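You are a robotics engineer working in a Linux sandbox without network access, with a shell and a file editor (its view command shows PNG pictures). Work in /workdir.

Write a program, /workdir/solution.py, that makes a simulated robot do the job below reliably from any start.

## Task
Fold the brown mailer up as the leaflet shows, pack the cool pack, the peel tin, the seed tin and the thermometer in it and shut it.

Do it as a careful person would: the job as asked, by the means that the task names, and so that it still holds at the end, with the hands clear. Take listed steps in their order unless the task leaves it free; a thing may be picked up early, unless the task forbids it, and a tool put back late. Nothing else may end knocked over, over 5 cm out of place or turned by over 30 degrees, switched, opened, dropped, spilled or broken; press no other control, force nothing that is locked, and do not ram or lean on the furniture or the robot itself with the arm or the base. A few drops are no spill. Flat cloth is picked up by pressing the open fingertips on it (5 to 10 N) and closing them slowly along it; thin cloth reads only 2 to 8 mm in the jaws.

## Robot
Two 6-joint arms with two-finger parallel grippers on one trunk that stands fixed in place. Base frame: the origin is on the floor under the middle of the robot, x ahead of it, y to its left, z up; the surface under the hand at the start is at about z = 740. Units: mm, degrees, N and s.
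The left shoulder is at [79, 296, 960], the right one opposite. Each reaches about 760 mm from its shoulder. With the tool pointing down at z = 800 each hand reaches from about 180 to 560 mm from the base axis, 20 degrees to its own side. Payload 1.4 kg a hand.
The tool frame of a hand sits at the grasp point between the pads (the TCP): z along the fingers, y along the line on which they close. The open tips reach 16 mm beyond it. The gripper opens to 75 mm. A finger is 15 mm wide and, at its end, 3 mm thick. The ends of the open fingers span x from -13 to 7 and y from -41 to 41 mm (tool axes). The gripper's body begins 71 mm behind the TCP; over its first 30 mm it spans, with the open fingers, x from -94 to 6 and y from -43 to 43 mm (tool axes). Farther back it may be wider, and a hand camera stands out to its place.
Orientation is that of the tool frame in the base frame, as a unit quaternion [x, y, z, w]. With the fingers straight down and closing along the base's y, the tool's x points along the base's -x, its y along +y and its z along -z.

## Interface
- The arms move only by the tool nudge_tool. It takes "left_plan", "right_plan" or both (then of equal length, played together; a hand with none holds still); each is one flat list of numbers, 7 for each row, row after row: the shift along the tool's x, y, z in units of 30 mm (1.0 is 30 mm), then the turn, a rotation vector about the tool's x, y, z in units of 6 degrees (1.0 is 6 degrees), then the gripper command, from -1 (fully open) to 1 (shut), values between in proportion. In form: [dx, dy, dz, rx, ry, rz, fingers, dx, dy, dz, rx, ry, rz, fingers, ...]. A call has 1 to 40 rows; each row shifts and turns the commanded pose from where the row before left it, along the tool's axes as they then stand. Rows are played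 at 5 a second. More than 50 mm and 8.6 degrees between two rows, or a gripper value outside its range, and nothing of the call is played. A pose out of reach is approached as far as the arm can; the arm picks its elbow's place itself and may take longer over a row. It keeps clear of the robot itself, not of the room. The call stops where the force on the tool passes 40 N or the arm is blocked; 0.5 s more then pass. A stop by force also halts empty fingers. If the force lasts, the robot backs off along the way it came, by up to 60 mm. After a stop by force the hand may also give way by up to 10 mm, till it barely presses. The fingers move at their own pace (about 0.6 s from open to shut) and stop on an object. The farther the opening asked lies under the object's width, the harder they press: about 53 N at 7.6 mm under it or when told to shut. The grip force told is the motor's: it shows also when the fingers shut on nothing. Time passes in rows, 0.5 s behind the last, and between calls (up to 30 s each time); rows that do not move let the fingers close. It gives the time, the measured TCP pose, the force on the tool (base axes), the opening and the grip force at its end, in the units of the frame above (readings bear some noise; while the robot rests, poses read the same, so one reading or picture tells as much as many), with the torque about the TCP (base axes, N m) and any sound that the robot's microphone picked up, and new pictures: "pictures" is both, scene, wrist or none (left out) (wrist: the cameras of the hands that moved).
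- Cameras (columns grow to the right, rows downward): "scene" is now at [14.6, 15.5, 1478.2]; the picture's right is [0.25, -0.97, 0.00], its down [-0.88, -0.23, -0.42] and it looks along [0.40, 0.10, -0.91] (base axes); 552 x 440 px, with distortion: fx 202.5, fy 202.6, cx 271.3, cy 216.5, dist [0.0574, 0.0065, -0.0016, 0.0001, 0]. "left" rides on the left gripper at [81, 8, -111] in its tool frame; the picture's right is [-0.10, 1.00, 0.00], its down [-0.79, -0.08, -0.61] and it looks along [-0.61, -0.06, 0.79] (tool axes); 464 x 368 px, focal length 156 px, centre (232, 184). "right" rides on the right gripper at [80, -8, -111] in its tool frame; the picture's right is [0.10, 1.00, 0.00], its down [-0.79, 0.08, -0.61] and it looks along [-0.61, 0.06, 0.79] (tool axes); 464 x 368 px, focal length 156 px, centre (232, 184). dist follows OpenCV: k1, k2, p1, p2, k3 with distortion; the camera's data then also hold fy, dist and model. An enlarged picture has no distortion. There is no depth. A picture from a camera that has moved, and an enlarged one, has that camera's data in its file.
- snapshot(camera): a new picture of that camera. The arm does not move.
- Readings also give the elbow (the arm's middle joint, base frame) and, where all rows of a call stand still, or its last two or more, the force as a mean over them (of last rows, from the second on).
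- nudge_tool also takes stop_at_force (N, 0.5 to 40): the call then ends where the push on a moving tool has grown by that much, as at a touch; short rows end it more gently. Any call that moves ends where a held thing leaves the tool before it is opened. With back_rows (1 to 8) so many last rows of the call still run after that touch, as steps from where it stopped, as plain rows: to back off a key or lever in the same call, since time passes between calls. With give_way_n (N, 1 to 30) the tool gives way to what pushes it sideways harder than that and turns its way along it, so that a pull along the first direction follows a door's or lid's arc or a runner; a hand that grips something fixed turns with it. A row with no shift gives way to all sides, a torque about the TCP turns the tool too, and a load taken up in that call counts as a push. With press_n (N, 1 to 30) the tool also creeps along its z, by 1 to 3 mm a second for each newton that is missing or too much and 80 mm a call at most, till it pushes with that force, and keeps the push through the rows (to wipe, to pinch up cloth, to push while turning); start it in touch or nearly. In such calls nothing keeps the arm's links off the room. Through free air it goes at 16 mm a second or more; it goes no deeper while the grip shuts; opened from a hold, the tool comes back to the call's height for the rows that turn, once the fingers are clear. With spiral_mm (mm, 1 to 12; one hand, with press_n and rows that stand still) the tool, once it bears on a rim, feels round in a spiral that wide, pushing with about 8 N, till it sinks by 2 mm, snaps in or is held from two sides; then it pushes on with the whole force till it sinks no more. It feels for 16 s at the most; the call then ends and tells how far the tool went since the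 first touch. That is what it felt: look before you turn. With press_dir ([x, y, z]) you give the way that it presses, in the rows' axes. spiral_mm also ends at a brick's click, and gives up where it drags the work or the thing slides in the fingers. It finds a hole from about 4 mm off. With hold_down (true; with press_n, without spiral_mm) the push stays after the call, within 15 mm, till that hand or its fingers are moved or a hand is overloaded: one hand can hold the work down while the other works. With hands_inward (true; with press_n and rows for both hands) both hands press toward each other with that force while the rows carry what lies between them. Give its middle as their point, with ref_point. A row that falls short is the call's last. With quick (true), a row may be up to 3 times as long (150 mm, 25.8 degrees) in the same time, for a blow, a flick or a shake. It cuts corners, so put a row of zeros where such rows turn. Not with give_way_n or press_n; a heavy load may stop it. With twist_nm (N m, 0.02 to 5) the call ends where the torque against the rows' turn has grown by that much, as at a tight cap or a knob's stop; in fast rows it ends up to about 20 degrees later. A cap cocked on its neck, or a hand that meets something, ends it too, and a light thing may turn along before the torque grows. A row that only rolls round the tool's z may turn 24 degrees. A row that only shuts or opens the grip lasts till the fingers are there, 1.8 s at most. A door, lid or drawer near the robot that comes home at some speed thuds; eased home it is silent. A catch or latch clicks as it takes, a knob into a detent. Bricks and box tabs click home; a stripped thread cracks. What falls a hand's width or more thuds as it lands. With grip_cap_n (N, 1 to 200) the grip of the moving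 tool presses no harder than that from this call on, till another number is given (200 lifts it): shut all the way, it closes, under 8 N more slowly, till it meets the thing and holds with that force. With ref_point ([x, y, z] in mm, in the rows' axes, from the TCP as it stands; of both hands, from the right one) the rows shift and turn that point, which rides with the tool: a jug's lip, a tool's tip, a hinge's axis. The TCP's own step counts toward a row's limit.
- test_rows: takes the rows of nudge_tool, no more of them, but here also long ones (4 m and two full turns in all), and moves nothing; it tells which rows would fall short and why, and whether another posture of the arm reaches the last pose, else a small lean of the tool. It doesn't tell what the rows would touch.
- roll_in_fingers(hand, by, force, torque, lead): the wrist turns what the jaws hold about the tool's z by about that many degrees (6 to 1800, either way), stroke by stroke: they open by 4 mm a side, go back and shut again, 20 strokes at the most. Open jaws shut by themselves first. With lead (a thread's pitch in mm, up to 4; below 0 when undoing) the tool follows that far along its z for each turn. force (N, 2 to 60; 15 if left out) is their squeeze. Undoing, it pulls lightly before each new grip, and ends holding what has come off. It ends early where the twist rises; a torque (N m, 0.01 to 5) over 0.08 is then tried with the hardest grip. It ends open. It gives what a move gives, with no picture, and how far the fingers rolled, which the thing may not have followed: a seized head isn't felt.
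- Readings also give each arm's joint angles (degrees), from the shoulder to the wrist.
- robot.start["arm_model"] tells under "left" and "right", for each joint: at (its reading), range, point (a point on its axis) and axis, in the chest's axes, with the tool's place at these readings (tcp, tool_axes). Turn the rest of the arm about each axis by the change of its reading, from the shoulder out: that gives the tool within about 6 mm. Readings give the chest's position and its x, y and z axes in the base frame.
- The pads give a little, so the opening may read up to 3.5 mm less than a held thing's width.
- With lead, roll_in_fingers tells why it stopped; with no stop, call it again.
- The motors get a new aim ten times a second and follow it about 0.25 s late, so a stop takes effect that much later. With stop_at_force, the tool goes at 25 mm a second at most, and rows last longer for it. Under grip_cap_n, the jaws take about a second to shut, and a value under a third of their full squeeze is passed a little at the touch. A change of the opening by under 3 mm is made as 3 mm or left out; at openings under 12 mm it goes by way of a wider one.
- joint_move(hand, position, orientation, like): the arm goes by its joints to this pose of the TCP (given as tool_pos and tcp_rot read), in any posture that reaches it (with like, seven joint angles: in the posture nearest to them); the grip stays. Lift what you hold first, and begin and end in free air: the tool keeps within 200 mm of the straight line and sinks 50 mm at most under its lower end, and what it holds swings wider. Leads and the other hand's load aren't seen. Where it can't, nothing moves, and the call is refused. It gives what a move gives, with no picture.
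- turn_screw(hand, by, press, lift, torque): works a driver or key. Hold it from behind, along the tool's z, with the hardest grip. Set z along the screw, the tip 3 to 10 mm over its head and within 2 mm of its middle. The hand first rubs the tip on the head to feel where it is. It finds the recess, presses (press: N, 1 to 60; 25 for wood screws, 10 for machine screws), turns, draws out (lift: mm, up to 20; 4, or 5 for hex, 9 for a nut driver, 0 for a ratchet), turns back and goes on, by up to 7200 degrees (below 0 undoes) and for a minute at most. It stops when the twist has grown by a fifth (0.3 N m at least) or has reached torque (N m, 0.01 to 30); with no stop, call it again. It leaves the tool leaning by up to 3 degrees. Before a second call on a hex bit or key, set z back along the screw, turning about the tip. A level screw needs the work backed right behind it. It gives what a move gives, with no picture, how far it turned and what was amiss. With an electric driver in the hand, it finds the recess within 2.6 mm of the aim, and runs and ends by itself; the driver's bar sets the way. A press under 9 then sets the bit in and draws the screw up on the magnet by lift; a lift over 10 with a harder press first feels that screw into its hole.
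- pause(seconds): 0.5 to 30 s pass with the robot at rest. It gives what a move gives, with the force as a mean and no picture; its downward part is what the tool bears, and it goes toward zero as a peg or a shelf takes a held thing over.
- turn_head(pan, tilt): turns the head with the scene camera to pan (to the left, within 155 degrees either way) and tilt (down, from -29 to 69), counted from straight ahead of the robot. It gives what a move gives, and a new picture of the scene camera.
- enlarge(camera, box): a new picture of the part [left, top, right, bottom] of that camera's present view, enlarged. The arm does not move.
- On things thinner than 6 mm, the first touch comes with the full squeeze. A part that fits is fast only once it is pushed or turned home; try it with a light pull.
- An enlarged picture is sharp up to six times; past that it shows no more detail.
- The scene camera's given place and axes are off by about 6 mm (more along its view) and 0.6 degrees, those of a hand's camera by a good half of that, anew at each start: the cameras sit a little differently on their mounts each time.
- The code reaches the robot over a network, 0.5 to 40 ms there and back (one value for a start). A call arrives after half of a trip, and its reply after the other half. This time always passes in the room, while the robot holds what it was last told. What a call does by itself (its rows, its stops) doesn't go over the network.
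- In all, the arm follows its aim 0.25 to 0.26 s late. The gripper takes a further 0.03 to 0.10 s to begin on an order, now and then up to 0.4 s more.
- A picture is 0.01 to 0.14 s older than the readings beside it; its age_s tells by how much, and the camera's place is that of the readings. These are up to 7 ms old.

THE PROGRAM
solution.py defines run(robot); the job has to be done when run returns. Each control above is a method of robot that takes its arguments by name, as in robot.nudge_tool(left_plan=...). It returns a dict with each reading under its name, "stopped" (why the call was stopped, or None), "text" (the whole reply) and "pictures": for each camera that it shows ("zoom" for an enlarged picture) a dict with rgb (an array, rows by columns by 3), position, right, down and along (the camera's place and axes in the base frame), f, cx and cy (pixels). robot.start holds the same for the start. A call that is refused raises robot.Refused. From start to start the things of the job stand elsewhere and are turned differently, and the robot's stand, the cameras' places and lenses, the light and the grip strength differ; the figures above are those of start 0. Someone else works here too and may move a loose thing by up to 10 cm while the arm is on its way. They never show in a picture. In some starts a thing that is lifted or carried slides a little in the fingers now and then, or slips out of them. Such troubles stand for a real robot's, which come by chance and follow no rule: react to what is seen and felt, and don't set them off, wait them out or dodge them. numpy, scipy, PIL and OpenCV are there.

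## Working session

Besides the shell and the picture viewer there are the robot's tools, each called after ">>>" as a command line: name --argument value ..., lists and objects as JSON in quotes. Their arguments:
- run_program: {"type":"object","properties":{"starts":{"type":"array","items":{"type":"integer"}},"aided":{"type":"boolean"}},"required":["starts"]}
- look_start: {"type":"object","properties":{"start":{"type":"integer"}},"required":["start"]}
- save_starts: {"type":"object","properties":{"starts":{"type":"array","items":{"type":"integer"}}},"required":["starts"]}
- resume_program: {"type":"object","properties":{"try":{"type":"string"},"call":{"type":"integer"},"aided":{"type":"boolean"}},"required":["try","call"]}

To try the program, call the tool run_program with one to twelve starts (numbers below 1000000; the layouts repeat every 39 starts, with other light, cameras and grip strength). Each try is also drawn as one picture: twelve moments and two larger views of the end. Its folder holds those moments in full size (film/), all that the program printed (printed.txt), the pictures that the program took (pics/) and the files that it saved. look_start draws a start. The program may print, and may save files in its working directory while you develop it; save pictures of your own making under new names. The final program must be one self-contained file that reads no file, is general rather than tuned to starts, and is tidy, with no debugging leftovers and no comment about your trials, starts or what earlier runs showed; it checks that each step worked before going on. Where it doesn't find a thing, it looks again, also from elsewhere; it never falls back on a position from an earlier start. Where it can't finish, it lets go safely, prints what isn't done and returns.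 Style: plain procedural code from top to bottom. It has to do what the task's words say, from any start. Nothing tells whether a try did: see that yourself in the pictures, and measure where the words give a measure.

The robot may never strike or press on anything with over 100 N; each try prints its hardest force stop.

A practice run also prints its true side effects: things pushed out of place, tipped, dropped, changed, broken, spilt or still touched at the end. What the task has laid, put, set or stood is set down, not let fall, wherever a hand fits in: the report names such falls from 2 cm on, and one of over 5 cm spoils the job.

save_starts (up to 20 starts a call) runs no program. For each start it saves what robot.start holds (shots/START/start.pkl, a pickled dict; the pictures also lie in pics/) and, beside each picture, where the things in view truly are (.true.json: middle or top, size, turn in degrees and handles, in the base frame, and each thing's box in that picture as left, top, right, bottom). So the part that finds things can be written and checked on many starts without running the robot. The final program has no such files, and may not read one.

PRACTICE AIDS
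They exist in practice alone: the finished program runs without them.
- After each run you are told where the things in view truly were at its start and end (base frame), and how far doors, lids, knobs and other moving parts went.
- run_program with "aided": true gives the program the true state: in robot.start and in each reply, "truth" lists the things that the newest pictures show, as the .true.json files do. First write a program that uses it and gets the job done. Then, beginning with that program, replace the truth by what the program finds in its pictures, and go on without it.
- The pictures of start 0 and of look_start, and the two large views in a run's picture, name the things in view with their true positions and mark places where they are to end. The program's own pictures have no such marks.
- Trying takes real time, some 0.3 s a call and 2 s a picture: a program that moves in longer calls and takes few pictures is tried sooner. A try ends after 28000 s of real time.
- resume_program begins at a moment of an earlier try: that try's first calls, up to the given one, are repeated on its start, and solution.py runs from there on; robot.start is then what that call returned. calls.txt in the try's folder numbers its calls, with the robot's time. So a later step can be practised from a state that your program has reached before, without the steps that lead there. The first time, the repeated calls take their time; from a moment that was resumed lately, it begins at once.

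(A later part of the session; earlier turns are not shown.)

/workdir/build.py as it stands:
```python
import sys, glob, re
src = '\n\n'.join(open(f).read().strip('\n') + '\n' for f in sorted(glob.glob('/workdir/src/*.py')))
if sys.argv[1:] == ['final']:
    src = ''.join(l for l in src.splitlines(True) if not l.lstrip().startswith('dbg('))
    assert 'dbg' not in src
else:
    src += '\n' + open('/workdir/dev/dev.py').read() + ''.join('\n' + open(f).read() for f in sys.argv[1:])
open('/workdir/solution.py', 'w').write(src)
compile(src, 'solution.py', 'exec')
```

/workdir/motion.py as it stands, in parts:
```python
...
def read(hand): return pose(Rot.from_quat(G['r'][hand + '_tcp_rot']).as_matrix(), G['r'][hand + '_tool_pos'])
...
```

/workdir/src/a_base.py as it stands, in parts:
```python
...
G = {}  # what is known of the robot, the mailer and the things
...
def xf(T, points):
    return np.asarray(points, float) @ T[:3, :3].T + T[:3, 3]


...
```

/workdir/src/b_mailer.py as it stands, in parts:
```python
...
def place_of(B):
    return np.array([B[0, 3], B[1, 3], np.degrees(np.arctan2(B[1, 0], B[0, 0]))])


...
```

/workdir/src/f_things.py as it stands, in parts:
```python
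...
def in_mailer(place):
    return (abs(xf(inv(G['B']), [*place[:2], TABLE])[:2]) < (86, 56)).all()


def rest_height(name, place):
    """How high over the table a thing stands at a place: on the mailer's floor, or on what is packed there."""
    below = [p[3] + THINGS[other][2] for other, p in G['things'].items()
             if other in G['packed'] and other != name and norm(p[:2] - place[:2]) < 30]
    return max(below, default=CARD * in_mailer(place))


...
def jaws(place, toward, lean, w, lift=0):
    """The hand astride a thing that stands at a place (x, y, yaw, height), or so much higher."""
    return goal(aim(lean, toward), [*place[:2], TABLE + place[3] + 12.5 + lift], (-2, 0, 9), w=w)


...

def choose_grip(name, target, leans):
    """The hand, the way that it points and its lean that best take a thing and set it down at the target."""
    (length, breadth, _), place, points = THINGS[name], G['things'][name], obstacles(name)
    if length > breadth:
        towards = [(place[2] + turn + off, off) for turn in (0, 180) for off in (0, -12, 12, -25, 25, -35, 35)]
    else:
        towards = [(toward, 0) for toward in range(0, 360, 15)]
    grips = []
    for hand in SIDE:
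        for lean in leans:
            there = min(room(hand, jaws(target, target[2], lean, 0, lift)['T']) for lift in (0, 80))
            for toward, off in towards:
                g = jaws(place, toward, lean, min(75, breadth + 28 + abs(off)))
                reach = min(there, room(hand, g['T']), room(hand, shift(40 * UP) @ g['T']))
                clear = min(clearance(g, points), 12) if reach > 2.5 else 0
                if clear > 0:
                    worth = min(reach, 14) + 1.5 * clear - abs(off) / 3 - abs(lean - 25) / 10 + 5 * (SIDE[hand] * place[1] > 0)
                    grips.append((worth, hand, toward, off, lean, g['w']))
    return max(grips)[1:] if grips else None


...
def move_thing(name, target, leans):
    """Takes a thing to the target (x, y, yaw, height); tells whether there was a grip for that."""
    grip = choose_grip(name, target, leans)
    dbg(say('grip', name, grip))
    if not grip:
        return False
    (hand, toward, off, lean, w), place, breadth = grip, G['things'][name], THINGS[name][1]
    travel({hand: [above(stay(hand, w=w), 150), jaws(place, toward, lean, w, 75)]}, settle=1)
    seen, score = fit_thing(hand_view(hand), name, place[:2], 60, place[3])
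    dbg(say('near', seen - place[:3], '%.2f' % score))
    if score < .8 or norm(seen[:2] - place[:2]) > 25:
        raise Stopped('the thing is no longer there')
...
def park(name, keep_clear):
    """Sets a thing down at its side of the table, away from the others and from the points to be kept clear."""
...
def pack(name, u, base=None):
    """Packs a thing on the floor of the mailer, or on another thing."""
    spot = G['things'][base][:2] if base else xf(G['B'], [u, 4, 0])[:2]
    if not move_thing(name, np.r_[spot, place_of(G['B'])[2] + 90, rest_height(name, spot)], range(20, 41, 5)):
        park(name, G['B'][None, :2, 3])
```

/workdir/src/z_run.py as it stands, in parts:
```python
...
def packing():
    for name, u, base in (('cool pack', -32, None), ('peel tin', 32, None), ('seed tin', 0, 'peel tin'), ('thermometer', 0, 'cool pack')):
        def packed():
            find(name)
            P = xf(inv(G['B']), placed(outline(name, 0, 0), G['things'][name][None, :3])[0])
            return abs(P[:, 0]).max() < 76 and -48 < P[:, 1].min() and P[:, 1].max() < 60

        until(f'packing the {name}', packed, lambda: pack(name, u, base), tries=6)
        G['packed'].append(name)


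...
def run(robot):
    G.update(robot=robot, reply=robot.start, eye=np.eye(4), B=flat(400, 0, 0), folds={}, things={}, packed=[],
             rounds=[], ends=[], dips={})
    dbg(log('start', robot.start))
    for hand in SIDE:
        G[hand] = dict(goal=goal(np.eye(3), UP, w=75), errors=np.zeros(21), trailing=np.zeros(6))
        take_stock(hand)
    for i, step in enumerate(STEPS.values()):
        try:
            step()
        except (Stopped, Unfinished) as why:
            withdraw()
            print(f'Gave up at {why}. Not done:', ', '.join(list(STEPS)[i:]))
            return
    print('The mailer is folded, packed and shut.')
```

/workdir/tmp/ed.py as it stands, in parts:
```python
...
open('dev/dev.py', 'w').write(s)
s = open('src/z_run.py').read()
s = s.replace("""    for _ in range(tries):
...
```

```bash
cd /workdir && python3 - <<'EOF'
def sub(f,a,b,n=1):
    s=open(f).read(); assert s.count(a)>=1,(f,a); open(f,'w').write(s.replace(a,b) if n==0 else s.replace(a,b,n))
f='src/f_things.py'
sub(f,'''            for toward, off in towards:
                g = jaws(place, toward, lean, min(75, breadth + 28 + abs(off)))
''','''            for toward, off in towards:
                g = jaws(place, toward, lean, min(75, breadth + slack + abs(off)))
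''')
sub(f,'''def choose_grip(name, target, leans):
    """The hand, the way that it points and its lean that best take a thing and set it down at the target."""''',
'''def choose_grip(name, target, leans, slack):
    """The hand, the way that it points, its lean and its opening that best take a thing and set it down at the target."""''')
sub(f,"    grip = choose_grip(name, target, leans)\n","    grip = choose_grip(name, target, leans, 28) or choose_grip(name, target, leans, 12)\n")
sub(f,'''    if not move_thing(name, np.r_[spot, place_of(G['B'])[2] + 90, rest_height(name, spot)], range(20, 41, 5)):
        park(name, G['B'][None, :2, 3])''','''    G['laid'] = None
    if move_thing(name, np.r_[spot, place_of(G['B'])[2] + 90, rest_height(name, spot)], range(20, 41, 5)):
        G['laid'] = name
    elif in_mailer(G['things'][name]):  # too close to a wall for the fingers
        G['packed'].add(name)
    else:
        park(name, G['B'][None, :2, 3])''')
sub(f,"spot = G['things'][base][:2] if base else xf(G['B'], [u, 4, 0])[:2]","spot = G['things'][base][:2] if base else xf(G['B'], [u, 5, 0])[:2]")
f='src/z_run.py'
sub(f,'''            return abs(P[:, 0]).max() < 76 and -48 < P[:, 1].min() and P[:, 1].max() < 60
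''','''            clear = abs(P[:, 0]).max() < 76 and -48 < P[:, 1].min() and P[:, 1].max() < 60  # of the wings and the tuck flap
            return clear and G['laid'] == name or name in G['packed']
''')
sub(f,"G['packed'].append(name)","G['packed'].add(name)")
sub(f,"packed=[],\n             rounds","packed=set(),\n             laid=None, rounds")
EOF
python3 ndry.py 7 12 2>&1 | cut -c1-170 | tail; python3 build.py
```

```text
   149 draw_round TILTED left 16
  !! 356 ('fold_tuck', 69, 14) {'hands': (9, ('fing3', 'fing3'), 15)}
The mailer is folded, packed and shut.
calls 383
start 12    124 hold TILTED left 14
   133 let_go TILTED left 14
   138 draw_round TILTED left 14
  !! 345 ('fold_tuck', 69, 14) {'hands': (9, ('fing3', 'fing3'), 15)}
The mailer is folded, packed and shut.
calls 372
```

>>> run_program --starts '[25,26,27,28,29,30,31,32,33,34,35,36]' --aided true

```text
start 25: the program ran to its end; ended at 123 s after 95 calls; force stops 0; side effects: none; picture: runs/111_start25/film.png
truly, at the start (base frame, mm): brown mailer middle [487.0, 157.0, 741.0], turned -152.0 degrees; cool pack middle [490.0, 368.0, 749.0], turned -148.0 degrees; brown mailer inside top [489.0, 154.0, 743.0], turned -152.0 degrees; peel tin middle [598.0, 354.0, 749.0], turned -67.0 degrees; seed tin middle [360.0, -350.0, 749.0], turned -57.0 degrees; thermometer middle [488.0, -176.0, 748.0], turned -2.0 degrees; brown mailer right inner wall middle [323.0, 70.0, 741.0], turned to 0.0 degrees (shut 90.0, open 0.0); brown mailer right back ear middle [425.0, 29.0, 741.0], turned to 0.0 degrees (shut 90.0, open 0.0); brown mailer right lid wing middle [476.0, -42.0, 741.0], turned to 0.0 degrees (shut 90.0, open 0.0); brown mailer right wall top middle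 [351.0, 84.0, 741.0], turned to 0.0 degrees (shut 90.0, open 0.0); brown mailer right outer wall middle [379.0, 100.0, 741.0], turned to -0.0 degrees (shut 90.0, open 0.0); brown mailer lid middle [567.0, 7.0, 741.0], turned to -0.0 degrees (shut 90.0, open 0.0); brown mailer right front ear middle [346.0, 178.0, 741.0], turned to -0.0 degrees (shut 90.0, open 0.0); brown mailer back wall middle [528.0, 81.0, 741.0], turned to -0.0 degrees (shut 90.0, open 0.0); brown mailer tuck flap middle [605.0, -63.0, 741.0], turned to -0.0 degrees (shut 90.0, open 0.0); brown mailer front wall middle [447.0, 232.0, 741.0], turned to 0.0 degrees (shut 90.0, open 0.0)
truly, at the end (base frame, mm): brown mailer middle [487.0, 157.0, 741.0], turned -152.0 degrees; cool pack middle [403.0, 404.0, 749.0], turned 178.0 degrees; brown mailer inside top [489.0, 154.0, 743.0], turned -152.0 degrees; peel tin middle [598.0, 354.0, 749.0], turned -67.0 degrees; seed tin middle [360.0, -350.0, 749.0], turned -57.0 degrees; thermometer middle [452.0, -433.0, 748.0], turned 0.0 degrees; brown mailer right front ear middle [346.0, 178.0, 741.0], turned to -0.0 degrees (shut 90.0, open 0.0); brown mailer front wall middle [447.0, 232.0, 741.0], turned to 0.0 degrees (shut 90.0, open 0.0); brown mailer right outer wall middle [379.0, 100.0, 741.0], turned to -0.0 degrees (shut 90.0, open 0.0); brown mailer right wall top middle [351.0, 84.0, 741.0], turned to 0.0 degrees (shut 90.0, open 0.0); brown mailer right inner wall middle [323.0, 70.0, 741.0], turned to 0.0 degrees (shut 90.0, open 0.0); brown mailer left front ear middle [549.0, 285.0, 741.0], turned to -0.0 degrees (shut 90.0, open 0.0); brown mailer right back ear middle [425.0, 29.0, 741.0], turned to 0.0 degrees (shut 90.0, open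 0.0); brown mailer left outer wall middle [596.0, 215.0, 741.0], turned to -0.0 degrees (shut 90.0, open 0.0); brown mailer right lid wing middle [476.0, -42.0, 741.0], turned to 0.0 degrees (shut 90.0, open 0.0); brown mailer back wall middle [528.0, 81.0, 741.0], turned to -0.0 degrees (shut 90.0, open 0.0)
truly, parts that move: brown mailer right inner wall turns from 90 (shut) to 0 (open) degrees: 0 at the start, 0 to 0 on the way, 0 at the end; brown mailer right back ear turns from 90 (shut) to 0 (open) degrees: 0 at the start, 0 to 0 on the way, 0 at the end; brown mailer right lid wing turns from 90 (shut) to 0 (open) degrees: 0 at the start, 0 to 0 on the way, 0 at the end; brown mailer right wall top turns from 90 (shut) to 0 (open) degrees: 0 at the start, 0 to 0 on the way, 0 at the end; brown mailer right outer wall turns from 90 (shut) to 0 (open) degrees: -0 at the start, -0 to -0 on the way, -0 at the end; brown mailer lid turns from 90 (shut) to 0 (open) degrees: -0 at the start, -0 to -0 on the way, -0 at the end; brown mailer right front ear turns from 90 (shut) to 0 (open) degrees: -0 at the start, -0 to -0 on the way, -0 at the end; brown mailer back wall turns from 90 (shut) to 0 (open) degrees: -0 at the start, -0 to -0 on the way, -0 at the end
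Gave up at the blank is out of reach. Not done: laying it out, the front and back walls, the right ears, the left ears, the right side wall, the left side wall, packing, shutting the mailer

start 26: the program ran to its end; ended at 1047 s after 542 calls; force stops 1, the hardest at 44 N; side effects: none; picture: runs/111_start26/film.png
truly, at the start (base frame, mm): brown mailer middle [354.0, -91.0, 741.0], turned -46.0 degrees; cool pack middle [291.0, 179.0, 749.0], turned 57.0 degrees; brown mailer inside top [357.0, -88.0, 743.0], turned -46.0 degrees; peel tin middle [429.0, 261.0, 749.0], turned 60.0 degrees; seed tin middle [343.0, -442.0, 749.0], turned 144.0 degrees; thermometer middle [440.0, -349.0, 748.0], turned -170.0 degrees; brown mailer left outer wall middle [268.0, -4.0, 741.0], turned to -0.0 degrees (shut 90.0, open 0.0); brown mailer left wall top middle [246.0, 19.0, 741.0], turned to 0.0 degrees (shut 90.0, open 0.0); brown mailer front wall middle [293.0, -151.0, 741.0], turned to 0.0 degrees (shut 90.0, open 0.0); brown mailer left inner wall middle [223.0, 42.0, 741.0], turned to 0.0 degrees (shut 90.0, open 0.0); brown mailer left back ear middle [334.0, 50.0, 741.0], turned to 0.0 degrees (shut 90.0, open 0.0); brown mailer left front ear middle [214.0, -68.0, 741.0], turned to -0.0 degrees (shut 90.0, open 0.0); brown mailer right front ear middle [374.0, -232.0, 741.0], turned to -0.0 degrees (shut 90.0, open 0.0); brown mailer back wall middle [415.0, -31.0, 741.0], turned to -0.0 degrees (shut 90.0, open 0.0); brown mailer right outer wall middle [440.0, -179.0, 741.0], turned to -0.0 degrees (shut 90.0, open 0.0); brown mailer left lid wing middle [403.0, 102.0, 741.0], turned to 0.0 degrees (shut 90.0, open 0.0)
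truly, at the end (base frame, mm): brown mailer middle [397.0, 5.0, 741.0], turned -91.0 degrees; brown mailer left wall top middle [398.0, 95.0, 799.0], turned to 92.8 degrees (shut 90.0, open 0.0); brown mailer right wall top middle [396.0, -86.0, 800.0], turned to 86.5 degrees (shut 90.0, open 0.0); brown mailer left front ear middle [366.0, 95.0, 770.0], turned to 89.5 degrees (shut 90.0, open 0.0); brown mailer right front ear middle [364.0, -85.0, 770.0], turned to 89.5 degrees (shut 90.0, open 0.0); brown mailer left outer wall middle [398.0, 98.0, 771.0], turned to 89.5 degrees (shut 90.0, open 0.0); brown mailer right outer wall middle [396.0, -89.0, 771.0], turned to 89.5 degrees (shut 90.0, open 0.0); brown mailer left inner wall middle [398.0, 91.0, 771.0], turned to 86.5 degrees (shut 90.0, open 0.0); brown mailer right inner wall middle [396.0, -82.0, 771.0], turned to 92.8 degrees (shut 90.0, open 0.0); brown mailer left lid wing middle [398.0, 84.0, 776.0], turned to 95.7 degrees (shut 90.0, open 0.0); brown mailer right lid wing middle [396.0, -75.0, 776.0], turned to 96.7 degrees (shut 90.0, open 0.0); brown mailer front wall middle [340.0, 5.0, 770.0], turned to 89.1 degrees (shut 90.0, open 0.0); brown mailer tuck flap middle [343.0, 5.0, 769.0], turned to 88.4 degrees (shut 90.0, open 0.0); brown mailer lid middle [397.0, 5.0, 797.0], turned to 91.1 degrees (shut 90.0, open 0.0); brown mailer back wall middle [453.0, 4.0, 771.0], turned to 91.3 degrees (shut 90.0, open 0.0)
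truly, parts that move: brown mailer left outer wall turns from 90 (shut) to 0 (open) degrees: -0 at the start, -0.2 to 90.4 on the way, 89.5 at the end; brown mailer left wall top turns from 90 (shut) to 0 (open) degrees: 0 at the start, -0.3 to 99 on the way, 92.8 at the end; brown mailer front wall turns from 90 (shut) to 0 (open) degrees: 0 at the start, 0 to 151.6 on the way, 89.1 at the end; brown mailer left inner wall turns from 90 (shut) to 0 (open) degrees: 0 at the start, -0.1 to 107.9 on the way, 86.5 at the end; brown mailer left back ear turns from 90 (shut) to 0 (open) degrees: 0 at the start, -38 to 144.6 on the way, 89.5 at the end; brown mailer left front ear turns from 90 (shut) to 0 (open) degrees: -0 at the start, -47.1 to 152.8 on the way, 89.5 at the end; brown mailer right front ear turns from 90 (shut) to 0 (open) degrees: -0 at the start, -47.1 to 147.4 on the way, 89.5 at the end; brown mailer back wall turns from 90 (shut) to 0 (open) degrees: -0 at the start, -0.5 to 150.6 on the way, 91.3 at the end
91 AGAIN sliding the blank into place
149 AGAIN lifting the front wall
174 STOPPED stopped in row 6 (left hand): the held thing left the tool; the commanded pose i
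305 STOPPED stopped in row 7 (right hand): the held thing left the tool; the commanded pose 
352 STOPPED stopped in row 15 (left hand): the force on the tool passed its limit at 44 N (t
352 FAILED folding the left side wall stopped in row 15 (left hand): the force on the tool passed its limit at 44 N (the readings are from after the stop); the commanded pose is now the measured one
360 AGAIN folding the left side wall
The mailer is folded, packed and shut.

start 27: the program ran to its end; ended at 1079 s after 563 calls; force stops 0; side effects: none; picture: runs/111_start27/film.png
truly, at the start (base frame, mm): brown mailer middle [307.0, -89.0, 741.0], turned -35.0 degrees; cool pack middle [240.0, 256.0, 749.0], turned -97.0 degrees; brown mailer inside top [310.0, -86.0, 743.0], turned -35.0 degrees; peel tin middle [356.0, 267.0, 749.0], turned -145.0 degrees; seed tin middle [256.0, -311.0, 749.0], turned 71.0 degrees; thermometer middle [210.0, -443.0, 748.0], turned -19.0 degrees; brown mailer right front ear middle [352.0, -224.0, 741.0], turned to -0.0 degrees (shut 90.0, open 0.0); brown mailer left back ear middle [262.0, 46.0, 741.0], turned to 0.0 degrees (shut 90.0, open 0.0); brown mailer left lid wing middle [321.0, 110.0, 741.0], turned to 0.0 degrees (shut 90.0, open 0.0); brown mailer left outer wall middle [207.0, -18.0, 741.0], turned to -0.0 degrees (shut 90.0, open 0.0); brown mailer left wall top middle [181.0, 0.0, 741.0], turned to -0.0 degrees (shut 90.0, open 0.0); brown mailer back wall middle [357.0, -19.0, 741.0], turned to -0.0 degrees (shut 90.0, open 0.0); brown mailer right wall top middle [434.0, -179.0, 741.0], turned to 0.0 degrees (shut 90.0, open 0.0); brown mailer right outer wall middle [407.0, -160.0, 741.0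], turned to -0.0 degrees (shut 90.0, open 0.0); brown mailer right inner wall middle [459.0, -197.0, 741.0], turned to 0.0 degrees (shut 90.0, open 0.0); brown mailer left inner wall middle [155.0, 19.0, 741.0], turned to 0.0 degrees (shut 90.0, open 0.0)
truly, at the end (base frame, mm): brown mailer middle [399.0, -4.0, 741.0], turned -90.0 degrees; brown mailer right wall top middle [400.0, -94.0, 800.0], turned to 90.1 degrees (shut 90.0, open 0.0); brown mailer right front ear middle [368.0, -94.0, 770.0], turned to 89.5 degrees (shut 90.0, open 0.0); brown mailer left wall top middle [399.0, 86.0, 799.0], turned to 92.7 degrees (shut 90.0, open 0.0); brown mailer left front ear middle [367.0, 86.0, 770.0], turned to 89.5 degrees (shut 90.0, open 0.0); brown mailer right outer wall middle [400.0, -97.0, 771.0], turned to 89.5 degrees (shut 90.0, open 0.0); brown mailer left outer wall middle [399.0, 90.0, 771.0], turned to 89.5 degrees (shut 90.0, open 0.0); brown mailer right inner wall middle [400.0, -90.0, 771.0], turned to 89.2 degrees (shut 90.0, open 0.0); brown mailer right lid wing middle [400.0, -84.0, 776.0], turned to 96.0 degrees (shut 90.0, open 0.0); brown mailer left inner wall middle [399.0, 83.0, 771.0], turned to 86.6 degrees (shut 90.0, open 0.0); brown mailer left lid wing middle [399.0, 77.0, 776.0], turned to 94.3 degrees (shut 90.0, open 0.0); brown mailer front wall middle [342.0, -4.0, 770.0], turned to 89.1 degrees (shut 90.0, open 0.0); brown mailer tuck flap middle [345.0, -4.0, 769.0], turned to 88.5 degrees (shut 90.0, open 0.0); brown mailer lid middle [400.0, -4.0, 797.0], turned to 91.1 degrees (shut 90.0, open 0.0); brown mailer back wall middle [455.0, -4.0, 771.0], turned to 91.3 degrees (shut 90.0, open 0.0)
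truly, parts that move: brown mailer right front ear turns from 90 (shut) to 0 (open) degrees: -0 at the start, -40.8 to 146 on the way, 89.5 at the end; brown mailer left back ear turns from 90 (shut) to 0 (open) degrees: 0 at the start, -27.8 to 144.1 on the way, 89.5 at the end; brown mailer left lid wing turns from 90 (shut) to 0 (open) degrees: 0 at the start, 0 to 163 on the way, 94.3 at the end; brown mailer left outer wall turns from 90 (shut) to 0 (open) degrees: -0 at the start, -0.2 to 90.4 on the way, 89.5 at the end; brown mailer left wall top turns from 90 (shut) to 0 (open) degrees: -0 at the start, -0.3 to 98.9 on the way, 92.7 at the end; brown mailer back wall turns from 90 (shut) to 0 (open) degrees: -0 at the start, -0.5 to 148 on the way, 91.3 at the end; brown mailer right wall top turns from 90 (shut) to 0 (open) degrees: 0 at the start, -0.2 to 92 on the way, 90.1 at the end; brown mailer right outer wall turns from 90 (shut) to 0 (open) degrees: -0 at the start, -0.2 to 90.4 on the way, 89.5 at the end
166 AGAIN lifting the front wall
320 STOPPED stopped in row 7 (right hand): the held thing left the tool; the commanded pose 
366 STOPPED stopped in row 8 (left hand): the held thing left the tool; the commanded pose i
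466 AGAIN packing the thermometer
543 STOPPED stopped in row 15 (right hand): the held thing left the tool; the commanded pose
547 STOPPED stopped in row 2 (right hand): the held thing left the tool; the commanded pose 
The mailer is folded, packed and shut.

start 28: the program ran to its end; ended at 1082 s after 568 calls; force stops 1, the hardest at 40 N; side effects: none; picture: runs/111_start28/film.png
truly, at the start (base frame, mm): brown mailer middle [454.0, 211.0, 741.0], turned -134.0 degrees; cool pack middle [378.0, 405.0, 749.0], turned -114.0 degrees; brown mailer inside top [457.0, 208.0, 743.0], turned -134.0 degrees; peel tin middle [513.0, 496.0, 749.0], turned -71.0 degrees; seed tin middle [366.0, -46.0, 749.0], turned -147.0 degrees; thermometer middle [474.0, -64.0, 748.0], turned -52.0 degrees; brown mailer left front ear middle [474.0, 352.0, 741.0], turned to -0.0 degrees (shut 90.0, open 0.0)
truly, at the end (base frame, mm): brown mailer middle [404.0, 1.0, 741.0], turned -87.0 degrees; brown mailer left wall top middle [399.0, 91.0, 799.0], turned to 93.0 degrees (shut 90.0, open 0.0); brown mailer left front ear middle [367.0, 90.0, 770.0], turned to 89.5 degrees (shut 90.0, open 0.0); brown mailer right front ear middle [377.0, -90.0, 770.0], turned to 89.5 degrees (shut 90.0, open 0.0); brown mailer right wall top middle [409.0, -89.0, 800.0], turned to 88.0 degrees (shut 90.0, open 0.0); brown mailer left outer wall middle [399.0, 95.0, 771.0], turned to 89.5 degrees (shut 90.0, open 0.0); brown mailer left inner wall middle [399.0, 88.0, 771.0], turned to 86.3 degrees (shut 90.0, open 0.0); brown mailer right outer wall middle [409.0, -92.0, 771.0], turned to 89.5 degrees (shut 90.0, open 0.0); brown mailer left lid wing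 middle [400.0, 81.0, 776.0], turned to 95.5 degrees (shut 90.0, open 0.0); brown mailer right inner wall middle [408.0, -85.0, 771.0], turned to 91.3 degrees (shut 90.0, open 0.0); brown mailer right lid wing middle [408.0, -78.0, 776.0], turned to 95.5 degrees (shut 90.0, open 0.0); brown mailer front wall middle [347.0, -2.0, 770.0], turned to 89.1 degrees (shut 90.0, open 0.0); brown mailer tuck flap middle [350.0, -1.0, 769.0], turned to 88.5 degrees (shut 90.0, open 0.0); brown mailer lid middle [404.0, 1.0, 797.0], turned to 91.1 degrees (shut 90.0, open 0.0); brown mailer back wall middle [460.0, 4.0, 771.0], turned to 91.3 degrees (shut 90.0, open 0.0)
truly, parts that move: brown mailer left front ear turns from 90 (shut) to 0 (open) degrees: -0 at the start, -40.6 to 150.7 on the way, 89.5 at the end; brown mailer front wall turns from 90 (shut) to 0 (open) degrees: 0 at the start, 0 to 149.9 on the way, 89.1 at the end; brown mailer right front ear turns from 90 (shut) to 0 (open) degrees: -0 at the start, -40.6 to 146.1 on the way, 89.5 at the end; brown mailer left outer wall turns from 90 (shut) to 0 (open) degrees: -0 at the start, -0.2 to 90.5 on the way, 89.5 at the end; brown mailer left wall top turns from 90 (shut) to 0 (open) degrees: 0 at the start, -0.7 to 99.3 on the way, 93 at the end; brown mailer left inner wall turns from 90 (shut) to 0 (open) degrees: 0 at the start, 0 to 104.3 on the way, 86.3 at the end; brown mailer right outer wall turns from 90 (shut) to 0 (open) degrees: -0 at the start, -0.2 to 90.5 on the way, 89.5 at the end; brown mailer right wall top turns from 90 (shut) to 0 (open) degrees: 0 at the start, -0.4 to 90.4 on the way, 88 at the end
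106 STOPPED stopped in row 8 (right hand): the force on the tool passed its limit at 40 N (t
106 FAILED sliding the blank into place stopped in row 8 (right hand): the force on the tool passed its limit at 40 N (the readings are from after the stop); the commanded pose is now the measured one
114 AGAIN sliding the blank into place
122 AGAIN sliding the blank into place
130 AGAIN sliding the blank into place
187 AGAIN lifting the front wall
342 STOPPED stopped in row 4 (right hand): the held thing left the tool; the commanded pose 
344 STOPPED stopped in row 7 (right hand): the held thing left the tool; the commanded pose 
392 STOPPED stopped in row 8 (left hand): the held thing left the tool; the commanded pose i
549 STOPPED stopped in row 15 (right hand): the held thing left the tool; the commanded pose
The mailer is folded, packed and shut.

start 29: the program ran to its end; ended at 1027 s after 543 calls; force stops 1, the hardest at 40 N; side effects: none; picture: runs/111_start29/film.png
truly, at the start (base frame, mm): brown mailer middle [418.0, -80.0, 741.0], turned 139.0 degrees; cool pack middle [527.0, 220.0, 749.0], turned 33.0 degrees; brown mailer inside top [416.0, -83.0, 743.0], turned 139.0 degrees; peel tin middle [355.0, 240.0, 749.0], turned -21.0 degrees; seed tin middle [326.0, -395.0, 749.0], turned 30.0 degrees; thermometer middle [524.0, -315.0, 748.0], turned -76.0 degrees; brown mailer lid middle [308.0, -208.0, 741.0], turned to -0.0 degrees (shut 90.0, open 0.0); brown mailer back wall middle [362.0, -145.0, 741.0], turned to -0.0 degrees (shut 90.0, open 0.0); brown mailer right inner wall middle [277.0, 42.0, 741.0], turned to 0.0 degrees (shut 90.0, open 0.0); brown mailer left lid wing middle [386.0, -276.0, 741.0], turned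 to 0.0 degrees (shut 90.0, open 0.0); brown mailer right front ear middle [386.0, 59.0, 741.0], turned to -0.0 degrees (shut 90.0, open 0.0); brown mailer right wall top middle [301.0, 21.0, 741.0], turned to 0.0 degrees (shut 90.0, open 0.0); brown mailer tuck flap middle [256.0, -269.0, 741.0], turned to -0.0 degrees (shut 90.0, open 0.0); brown mailer right outer wall middle [325.0, 0.0, 741.0], turned to -0.0 degrees (shut 90.0, open 0.0); brown mailer left back ear middle [450.0, -218.0, 741.0], turned to 0.0 degrees (shut 90.0, open 0.0); brown mailer right lid wing middle [229.0, -142.0, 741.0], turned to 0.0 degrees (shut 90.0, open 0.0)
truly, at the end (base frame, mm): brown mailer middle [410.0, -3.0, 741.0], turned -92.0 degrees; brown mailer right wall top middle [407.0, -93.0, 800.0], turned to 87.1 degrees (shut 90.0, open 0.0); brown mailer right front ear middle [375.0, -92.0, 770.0], turned to 89.5 degrees (shut 90.0, open 0.0); brown mailer right outer wall middle [407.0, -97.0, 771.0], turned to 89.5 degrees (shut 90.0, open 0.0); brown mailer left wall top middle [412.0, 87.0, 799.0], turned to 92.7 degrees (shut 90.0, open 0.0); brown mailer left front ear middle [380.0, 88.0, 770.0], turned to 89.5 degrees (shut 90.0, open 0.0); brown mailer right inner wall middle [407.0, -89.0, 771.0], turned to 92.1 degrees (shut 90.0, open 0.0); brown mailer right lid wing middle [408.0, -83.0, 776.0], turned to 96.4 degrees (shut 90.0, open 0.0); brown mailer left outer wall middle [412.0, 90.0, 771.0], turned to 89.5 degrees (shut 90.0, open 0.0); brown mailer left inner wall middle [412.0, 83.0, 771.0], turned to 86.6 degrees (shut 90.0, open 0.0); brown mailer left lid wing middle [412.0, 78.0, 776.0], turned to 93.6 degrees (shut 90.0, open 0.0); brown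 mailer front wall middle [353.0, -1.0, 770.0], turned to 89.1 degrees (shut 90.0, open 0.0); brown mailer tuck flap middle [356.0, -1.0, 769.0], turned to 88.5 degrees (shut 90.0, open 0.0); brown mailer lid middle [410.0, -3.0, 797.0], turned to 91.1 degrees (shut 90.0, open 0.0); brown mailer back wall middle [465.0, -5.0, 771.0], turned to 91.3 degrees (shut 90.0, open 0.0)
truly, parts that move: brown mailer lid turns from 90 (shut) to 0 (open) degrees: -0 at the start, -50 to 91.1 on the way, 91.1 at the end; brown mailer back wall turns from 90 (shut) to 0 (open) degrees: -0 at the start, -0.2 to 149 on the way, 91.3 at the end; brown mailer right inner wall turns from 90 (shut) to 0 (open) degrees: 0 at the start, -0.1 to 111 on the way, 92.1 at the end; brown mailer left lid wing turns from 90 (shut) to 0 (open) degrees: 0 at the start, -5.6 to 159.6 on the way, 93.6 at the end; brown mailer right front ear turns from 90 (shut) to 0 (open) degrees: -0 at the start, -24.2 to 146.7 on the way, 89.5 at the end; brown mailer right wall top turns from 90 (shut) to 0 (open) degrees: 0 at the start, -0.3 to 89 on the way, 87.1 at the end; brown mailer tuck flap turns from 90 (shut) to 0 (open) degrees: -0 at the start, -0 to 127.1 on the way, 88.5 at the end; brown mailer right outer wall turns from 90 (shut) to 0 (open) degrees: -0 at the start, -0.2 to 90.6 on the way, 89.5 at the end
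111 AGAIN sliding the blank into place
178 STOPPED stopped in row 6 (right hand): the held thing left the tool; the commanded pose 
218 STOPPED stopped in row 18 (right hand): the force on the tool passed its limit at 40 N (
309 STOPPED stopped in row 8 (right hand): the held thing left the tool; the commanded pose 
354 STOPPED stopped in row 8 (left hand): the held thing left the tool; the commanded pose i
376 STOPPED stopped in row 8 (left hand): the held thing left the tool; the commanded pose i
376 FAILED packing the cool pack stopped in row 8 (left hand): the held thing left the tool; the commanded pose is now the measured one
388 AGAIN packing the cool pack
523 STOPPED stopped in row 15 (right hand): the held thing left the tool; the commanded pose
527 STOPPED stopped in row 2 (right hand): the held thing left the tool; the commanded pose 
The mailer is folded, packed and shut.

start 30: the program ran to its end; ended at 1067 s after 566 calls; force stops 0; side effects: none; picture: runs/111_start30/film.png
truly, at the start (base frame, mm): brown mailer middle [423.0, -20.0, 741.0], turned -35.0 degrees; cool pack middle [512.0, 323.0, 749.0], turned 55.0 degrees; brown mailer inside top [425.0, -16.0, 743.0], turned -35.0 degrees; peel tin middle [358.0, 248.0, 749.0], turned -5.0 degrees; seed tin middle [307.0, -290.0, 749.0], turned -142.0 degrees; thermometer middle [388.0, -308.0, 748.0], turned -6.0 degrees; brown mailer left inner wall middle [271.0, 88.0, 741.0], turned to 0.0 degrees (shut 90.0, open 0.0); brown mailer left wall top middle [297.0, 70.0, 741.0], turned to 0.0 degrees (shut 90.0, open 0.0); brown mailer left back ear middle [378.0, 115.0, 741.0], turned to 0.0 degrees (shut 90.0, open 0.0); brown mailer left outer wall middle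 [323.0, 51.0, 741.0], turned to -0.0 degrees (shut 90.0, open 0.0); brown mailer left lid wing middle [437.0, 179.0, 741.0], turned to 0.0 degrees (shut 90.0, open 0.0); brown mailer left front ear middle [280.0, -22.0, 741.0], turned to -0.0 degrees (shut 90.0, open 0.0); brown mailer front wall middle [373.0, -89.0, 741.0], turned to 0.0 degrees (shut 90.0, open 0.0); brown mailer back wall middle [472.0, 50.0, 741.0], turned to -0.0 degrees (shut 90.0, open 0.0); brown mailer right front ear middle [468.0, -155.0, 741.0], turned to -0.0 degrees (shut 90.0, open 0.0); brown mailer lid middle [521.0, 118.0, 741.0], turned to -0.0 degrees (shut 90.0, open 0.0)
truly, at the end (base frame, mm): brown mailer middle [415.0, 5.0, 741.0], turned -90.0 degrees; brown mailer left wall top middle [415.0, 95.0, 799.0], turned to 92.9 degrees (shut 90.0, open 0.0); brown mailer left front ear middle [383.0, 95.0, 770.0], turned to 89.5 degrees (shut 90.0, open 0.0); brown mailer right wall top middle [414.0, -85.0, 799.0], turned to 91.8 degrees (shut 90.0, open 0.0); brown mailer right front ear middle [382.0, -85.0, 770.0], turned to 89.5 degrees (shut 90.0, open 0.0); brown mailer left outer wall middle [415.0, 99.0, 771.0], turned to 89.5 degrees (shut 90.0, open 0.0); brown mailer left inner wall middle [415.0, 91.0, 771.0], turned to 86.4 degrees (shut 90.0, open 0.0); brown mailer right outer wall middle [414.0, -88.0, 771.0], turned to 89.5 degrees (shut 90.0, open 0.0); brown mailer left lid wing middle [415.0, 85.0, 776.0], turned to 94.6 degrees (shut 90.0, open 0.0); brown mailer right inner wall middle [414.0, -81.0, 771.0], turned to 87.5 degrees (shut 90.0, open 0.0); brown mailer right lid wing middle [414.0, -74.0, 776.0], turned to 96.7 degrees (shut 90.0, open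 0.0); brown mailer front wall middle [358.0, 6.0, 770.0], turned to 89.1 degrees (shut 90.0, open 0.0); brown mailer tuck flap middle [361.0, 6.0, 769.0], turned to 88.4 degrees (shut 90.0, open 0.0); brown mailer lid middle [415.0, 5.0, 797.0], turned to 91.1 degrees (shut 90.0, open 0.0); brown mailer back wall middle [470.0, 5.0, 771.0], turned to 91.3 degrees (shut 90.0, open 0.0)
truly, parts that move: brown mailer left inner wall turns from 90 (shut) to 0 (open) degrees: 0 at the start, -0.1 to 110.2 on the way, 86.4 at the end; brown mailer left wall top turns from 90 (shut) to 0 (open) degrees: 0 at the start, -0.3 to 99.4 on the way, 92.9 at the end; brown mailer left back ear turns from 90 (shut) to 0 (open) degrees: 0 at the start, -36 to 144.6 on the way, 89.5 at the end; brown mailer left outer wall turns from 90 (shut) to 0 (open) degrees: -0 at the start, -0.2 to 90.4 on the way, 89.5 at the end; brown mailer left lid wing turns from 90 (shut) to 0 (open) degrees: 0 at the start, -0.1 to 164.1 on the way, 94.6 at the end; brown mailer left front ear turns from 90 (shut) to 0 (open) degrees: -0 at the start, -38.5 to 147.3 on the way, 89.5 at the end; brown mailer front wall turns from 90 (shut) to 0 (open) degrees: 0 at the start, 0 to 149.4 on the way, 89.1 at the end; brown mailer back wall turns from 90 (shut) to 0 (open) degrees: -0 at the start, -0.1 to 150.1 on the way, 91.3 at the end
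70 FAILED moving the thermometer aside a bad grip
79 AGAIN moving the thermometer aside
139 AGAIN sliding the blank into place
196 AGAIN lifting the front wall
205 STOPPED stopped in row 6 (right hand): the held thing left the tool; the commanded pose 
350 STOPPED stopped in row 4 (right hand): the held thing left the tool; the commanded pose 
352 STOPPED stopped in row 8 (right hand): the held thing left the tool; the commanded pose 
396 STOPPED stopped in row 8 (left hand): the held thing left the tool; the commanded pose i
The mailer is folded, packed and shut.

start 31: the program ran to its end; ended at 890 s after 468 calls; force stops 1, the hardest at 40 N; side effects: none; picture: runs/111_start31/film.png
truly, at the start (base frame, mm): brown mailer middle [426.0, -22.0, 741.0], turned -2.0 degrees; cool pack middle [598.0, 411.0, 749.0], turned 89.0 degrees; brown mailer inside top [426.0, -18.0, 743.0], turned -2.0 degrees; peel tin middle [435.0, 367.0, 749.0], turned 122.0 degrees; seed tin middle [339.0, -241.0, 749.0], turned -48.0 degrees; thermometer middle [527.0, -224.0, 748.0], turned 45.0 degrees; brown mailer left front ear middle [309.0, -102.0, 741.0], turned to -0.0 degrees (shut 90.0, open 0.0); brown mailer left outer wall middle [304.0, -18.0, 741.0], turned to -0.0 degrees (shut 90.0, open 0.0); brown mailer left wall top middle [271.0, -17.0, 741.0], turned to -0.0 degrees (shut 90.0, open 0.0); brown mailer front wall middle [424.0, -107.0, 741.0], turned to 0.0 degrees (shut 90.0, open 0.0); brown mailer left inner wall middle [240.0, -16.0, 741.0], turned to -0.0 degrees (shut 90.0, open 0.0); brown mailer left back ear middle [314.0, 66.0, 741.0], turned to 0.0 degrees (shut 90.0, open 0.0); brown mailer back wall middle [429.0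, 64.0, 741.0], turned to -0.0 degrees (shut 90.0, open 0.0); brown mailer right front ear middle [538.0, -109.0, 741.0], turned to -0.0 degrees (shut 90.0, open 0.0); brown mailer right outer wall middle [549.0, -25.0, 741.0], turned to -0.0 degrees (shut 90.0, open 0.0); brown mailer left lid wing middle [328.0, 152.0, 741.0], turned to 0.0 degrees (shut 90.0, open 0.0)
truly, at the end (base frame, mm): brown mailer middle [369.0, -47.0, 796.0], turned 50.0 degrees; cool pack middle [455.0, 422.0, 749.0], turned -4.0 degrees; brown mailer inside top [367.0, -45.0, 792.0], turned 50.0 degrees; peel tin middle [435.0, 367.0, 749.0], turned 122.0 degrees; seed tin middle [431.0, -397.0, 749.0], turned -4.0 degrees; thermometer middle [553.0, -399.0, 748.0], turned 0.0 degrees; brown mailer left outer wall middle [287.0, -101.0, 803.0], turned to 89.5 degrees (shut 90.0, open 0.0); brown mailer left wall top middle [268.0, -80.0, 810.0], turned to 84.8 degrees (shut 90.0, open 0.0); brown mailer right lid wing middle [338.0, 113.0, 749.0], turned to 1.3 degrees (shut 90.0, open 0.0); brown mailer front wall middle [358.0, -38.0, 858.0], turned to 89.5 degrees (shut 90.0, open 0.0); brown mailer right wall top middle [383.0, 59.0, 810.0], turned to 91.9 degrees (shut 90.0, open 0.0); brown mailer tuck flap middle [212.0, 83.0, 748.0], turned to 21.8 degrees (shut 90.0, open 0.0); brown mailer right inner wall middle [402.0, 38.0, 803.0], turned to 87.4 degrees (shut 90.0, open 0.0); brown mailer left lid wing middle [207.0, -44.0, 758.0], turned to 27.3 degrees (shut 90.0, open 0.0); brown mailer lid middle [273.0, 33.0, 748.0], turned to -21.2 degrees (shut 90.0, open 0.0); brown mailer back wall middle [337.0, -20.0, 748.0], turned to 90.2 degrees (shut 90.0, open 0.0)
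truly, parts that move: brown mailer left front ear turns from 90 (shut) to 0 (open) degrees: -0 at the start, -55.9 to 131.4 on the way, 89.5 at the end; brown mailer left outer wall turns from 90 (shut) to 0 (open) degrees: -0 at the start, -0.2 to 90.4 on the way, 89.5 at the end; brown mailer left wall top turns from 90 (shut) to 0 (open) degrees: -0 at the start, -1.3 to 99.3 on the way, 84.8 at the end; brown mailer front wall turns from 90 (shut) to 0 (open) degrees: 0 at the start, 0 to 154.1 on the way, 89.5 at the end; brown mailer left inner wall turns from 90 (shut) to 0 (open) degrees: -0 at the start, -0 to 109 on the way, 94.5 at the end; brown mailer left back ear turns from 90 (shut) to 0 (open) degrees: 0 at the start, -32 to 146.5 on the way, 89.5 at the end; brown mailer back wall turns from 90 (shut) to 0 (open) degrees: -0 at the start, -0.3 to 149.1 on the way, 90.2 at the end; brown mailer right front ear turns from 90 (shut) to 0 (open) degrees: -0 at the start, -55.9 to 147.4 on the way, 89.5 at the end
149 STOPPED stopped in row 6 (left hand): the held thing left the tool; the commanded pose i
217 STOPPED stopped in row 18 (left hand): the force on the tool passed its limit at 40 N (t
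217 FAILED folding the right ears in stopped in row 18 (left hand): the force on the tool passed its limit at 40 N (the readings are from after the stop); the commanded pose is now the measured one
225 AGAIN folding the right ears in
291 STOPPED stopped in row 8 (right hand): the held thing left the tool; the commanded pose 
335 STOPPED stopped in row 8 (left hand): the held thing left the tool; the commanded pose i
372 AGAIN packing the cool pack
374 FAILED packing the cool pack the thing is no longer there
383 AGAIN packing the cool pack
403 AGAIN packing the cool pack
423 AGAIN packing the cool pack
443 AGAIN packing the cool pack
447 FAILED packing the cool pack a bad grip
Gave up at packing the cool pack. Not done: packing, shutting the mailer

start 32: the program ran to its end; ended at 1055 s after 552 calls; force stops 2, the hardest at 40 N; side effects: none; picture: runs/111_start32/film.png
truly, at the start (base frame, mm): brown mailer middle [450.0, -18.0, 741.0], turned -80.0 degrees; cool pack middle [328.0, 384.0, 749.0], turned -143.0 degrees; brown mailer inside top [454.0, -17.0, 743.0], turned -80.0 degrees; peel tin middle [466.0, 330.0, 749.0], turned 134.0 degrees; seed tin middle [547.0, -311.0, 749.0], turned -77.0 degrees; thermometer middle [367.0, -301.0, 748.0], turned 116.0 degrees; brown mailer left front ear middle [347.0, 81.0, 741.0], turned to -0.0 degrees (shut 90.0, open 0.0); brown mailer left wall top middle [423.0, 135.0, 741.0], turned to 0.0 degrees (shut 90.0, open 0.0); brown mailer left outer wall middle [429.0, 103.0, 741.0], turned to -0.0 degrees (shut 90.0, open 0.0); brown mailer left inner wall middle [418.0, 166.0, 741.0], turned to 0.0 degrees (shut 90.0, open 0.0); brown mailer front wall middle [366.0, -32.0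, 741.0], turned to 0.0 degrees (shut 90.0, open 0.0); brown mailer left back ear middle [513.0, 110.0, 741.0], turned to 0.0 degrees (shut 90.0, open 0.0); brown mailer back wall middle [535.0, -3.0, 741.0], turned to -0.0 degrees (shut 90.0, open 0.0); brown mailer right front ear middle [387.0, -145.0, 741.0], turned to -0.0 degrees (shut 90.0, open 0.0); brown mailer left lid wing middle [600.0, 113.0, 741.0], turned to 0.0 degrees (shut 90.0, open 0.0); brown mailer right outer wall middle [471.0, -138.0, 741.0], turned to -0.0 degrees (shut 90.0, open 0.0)
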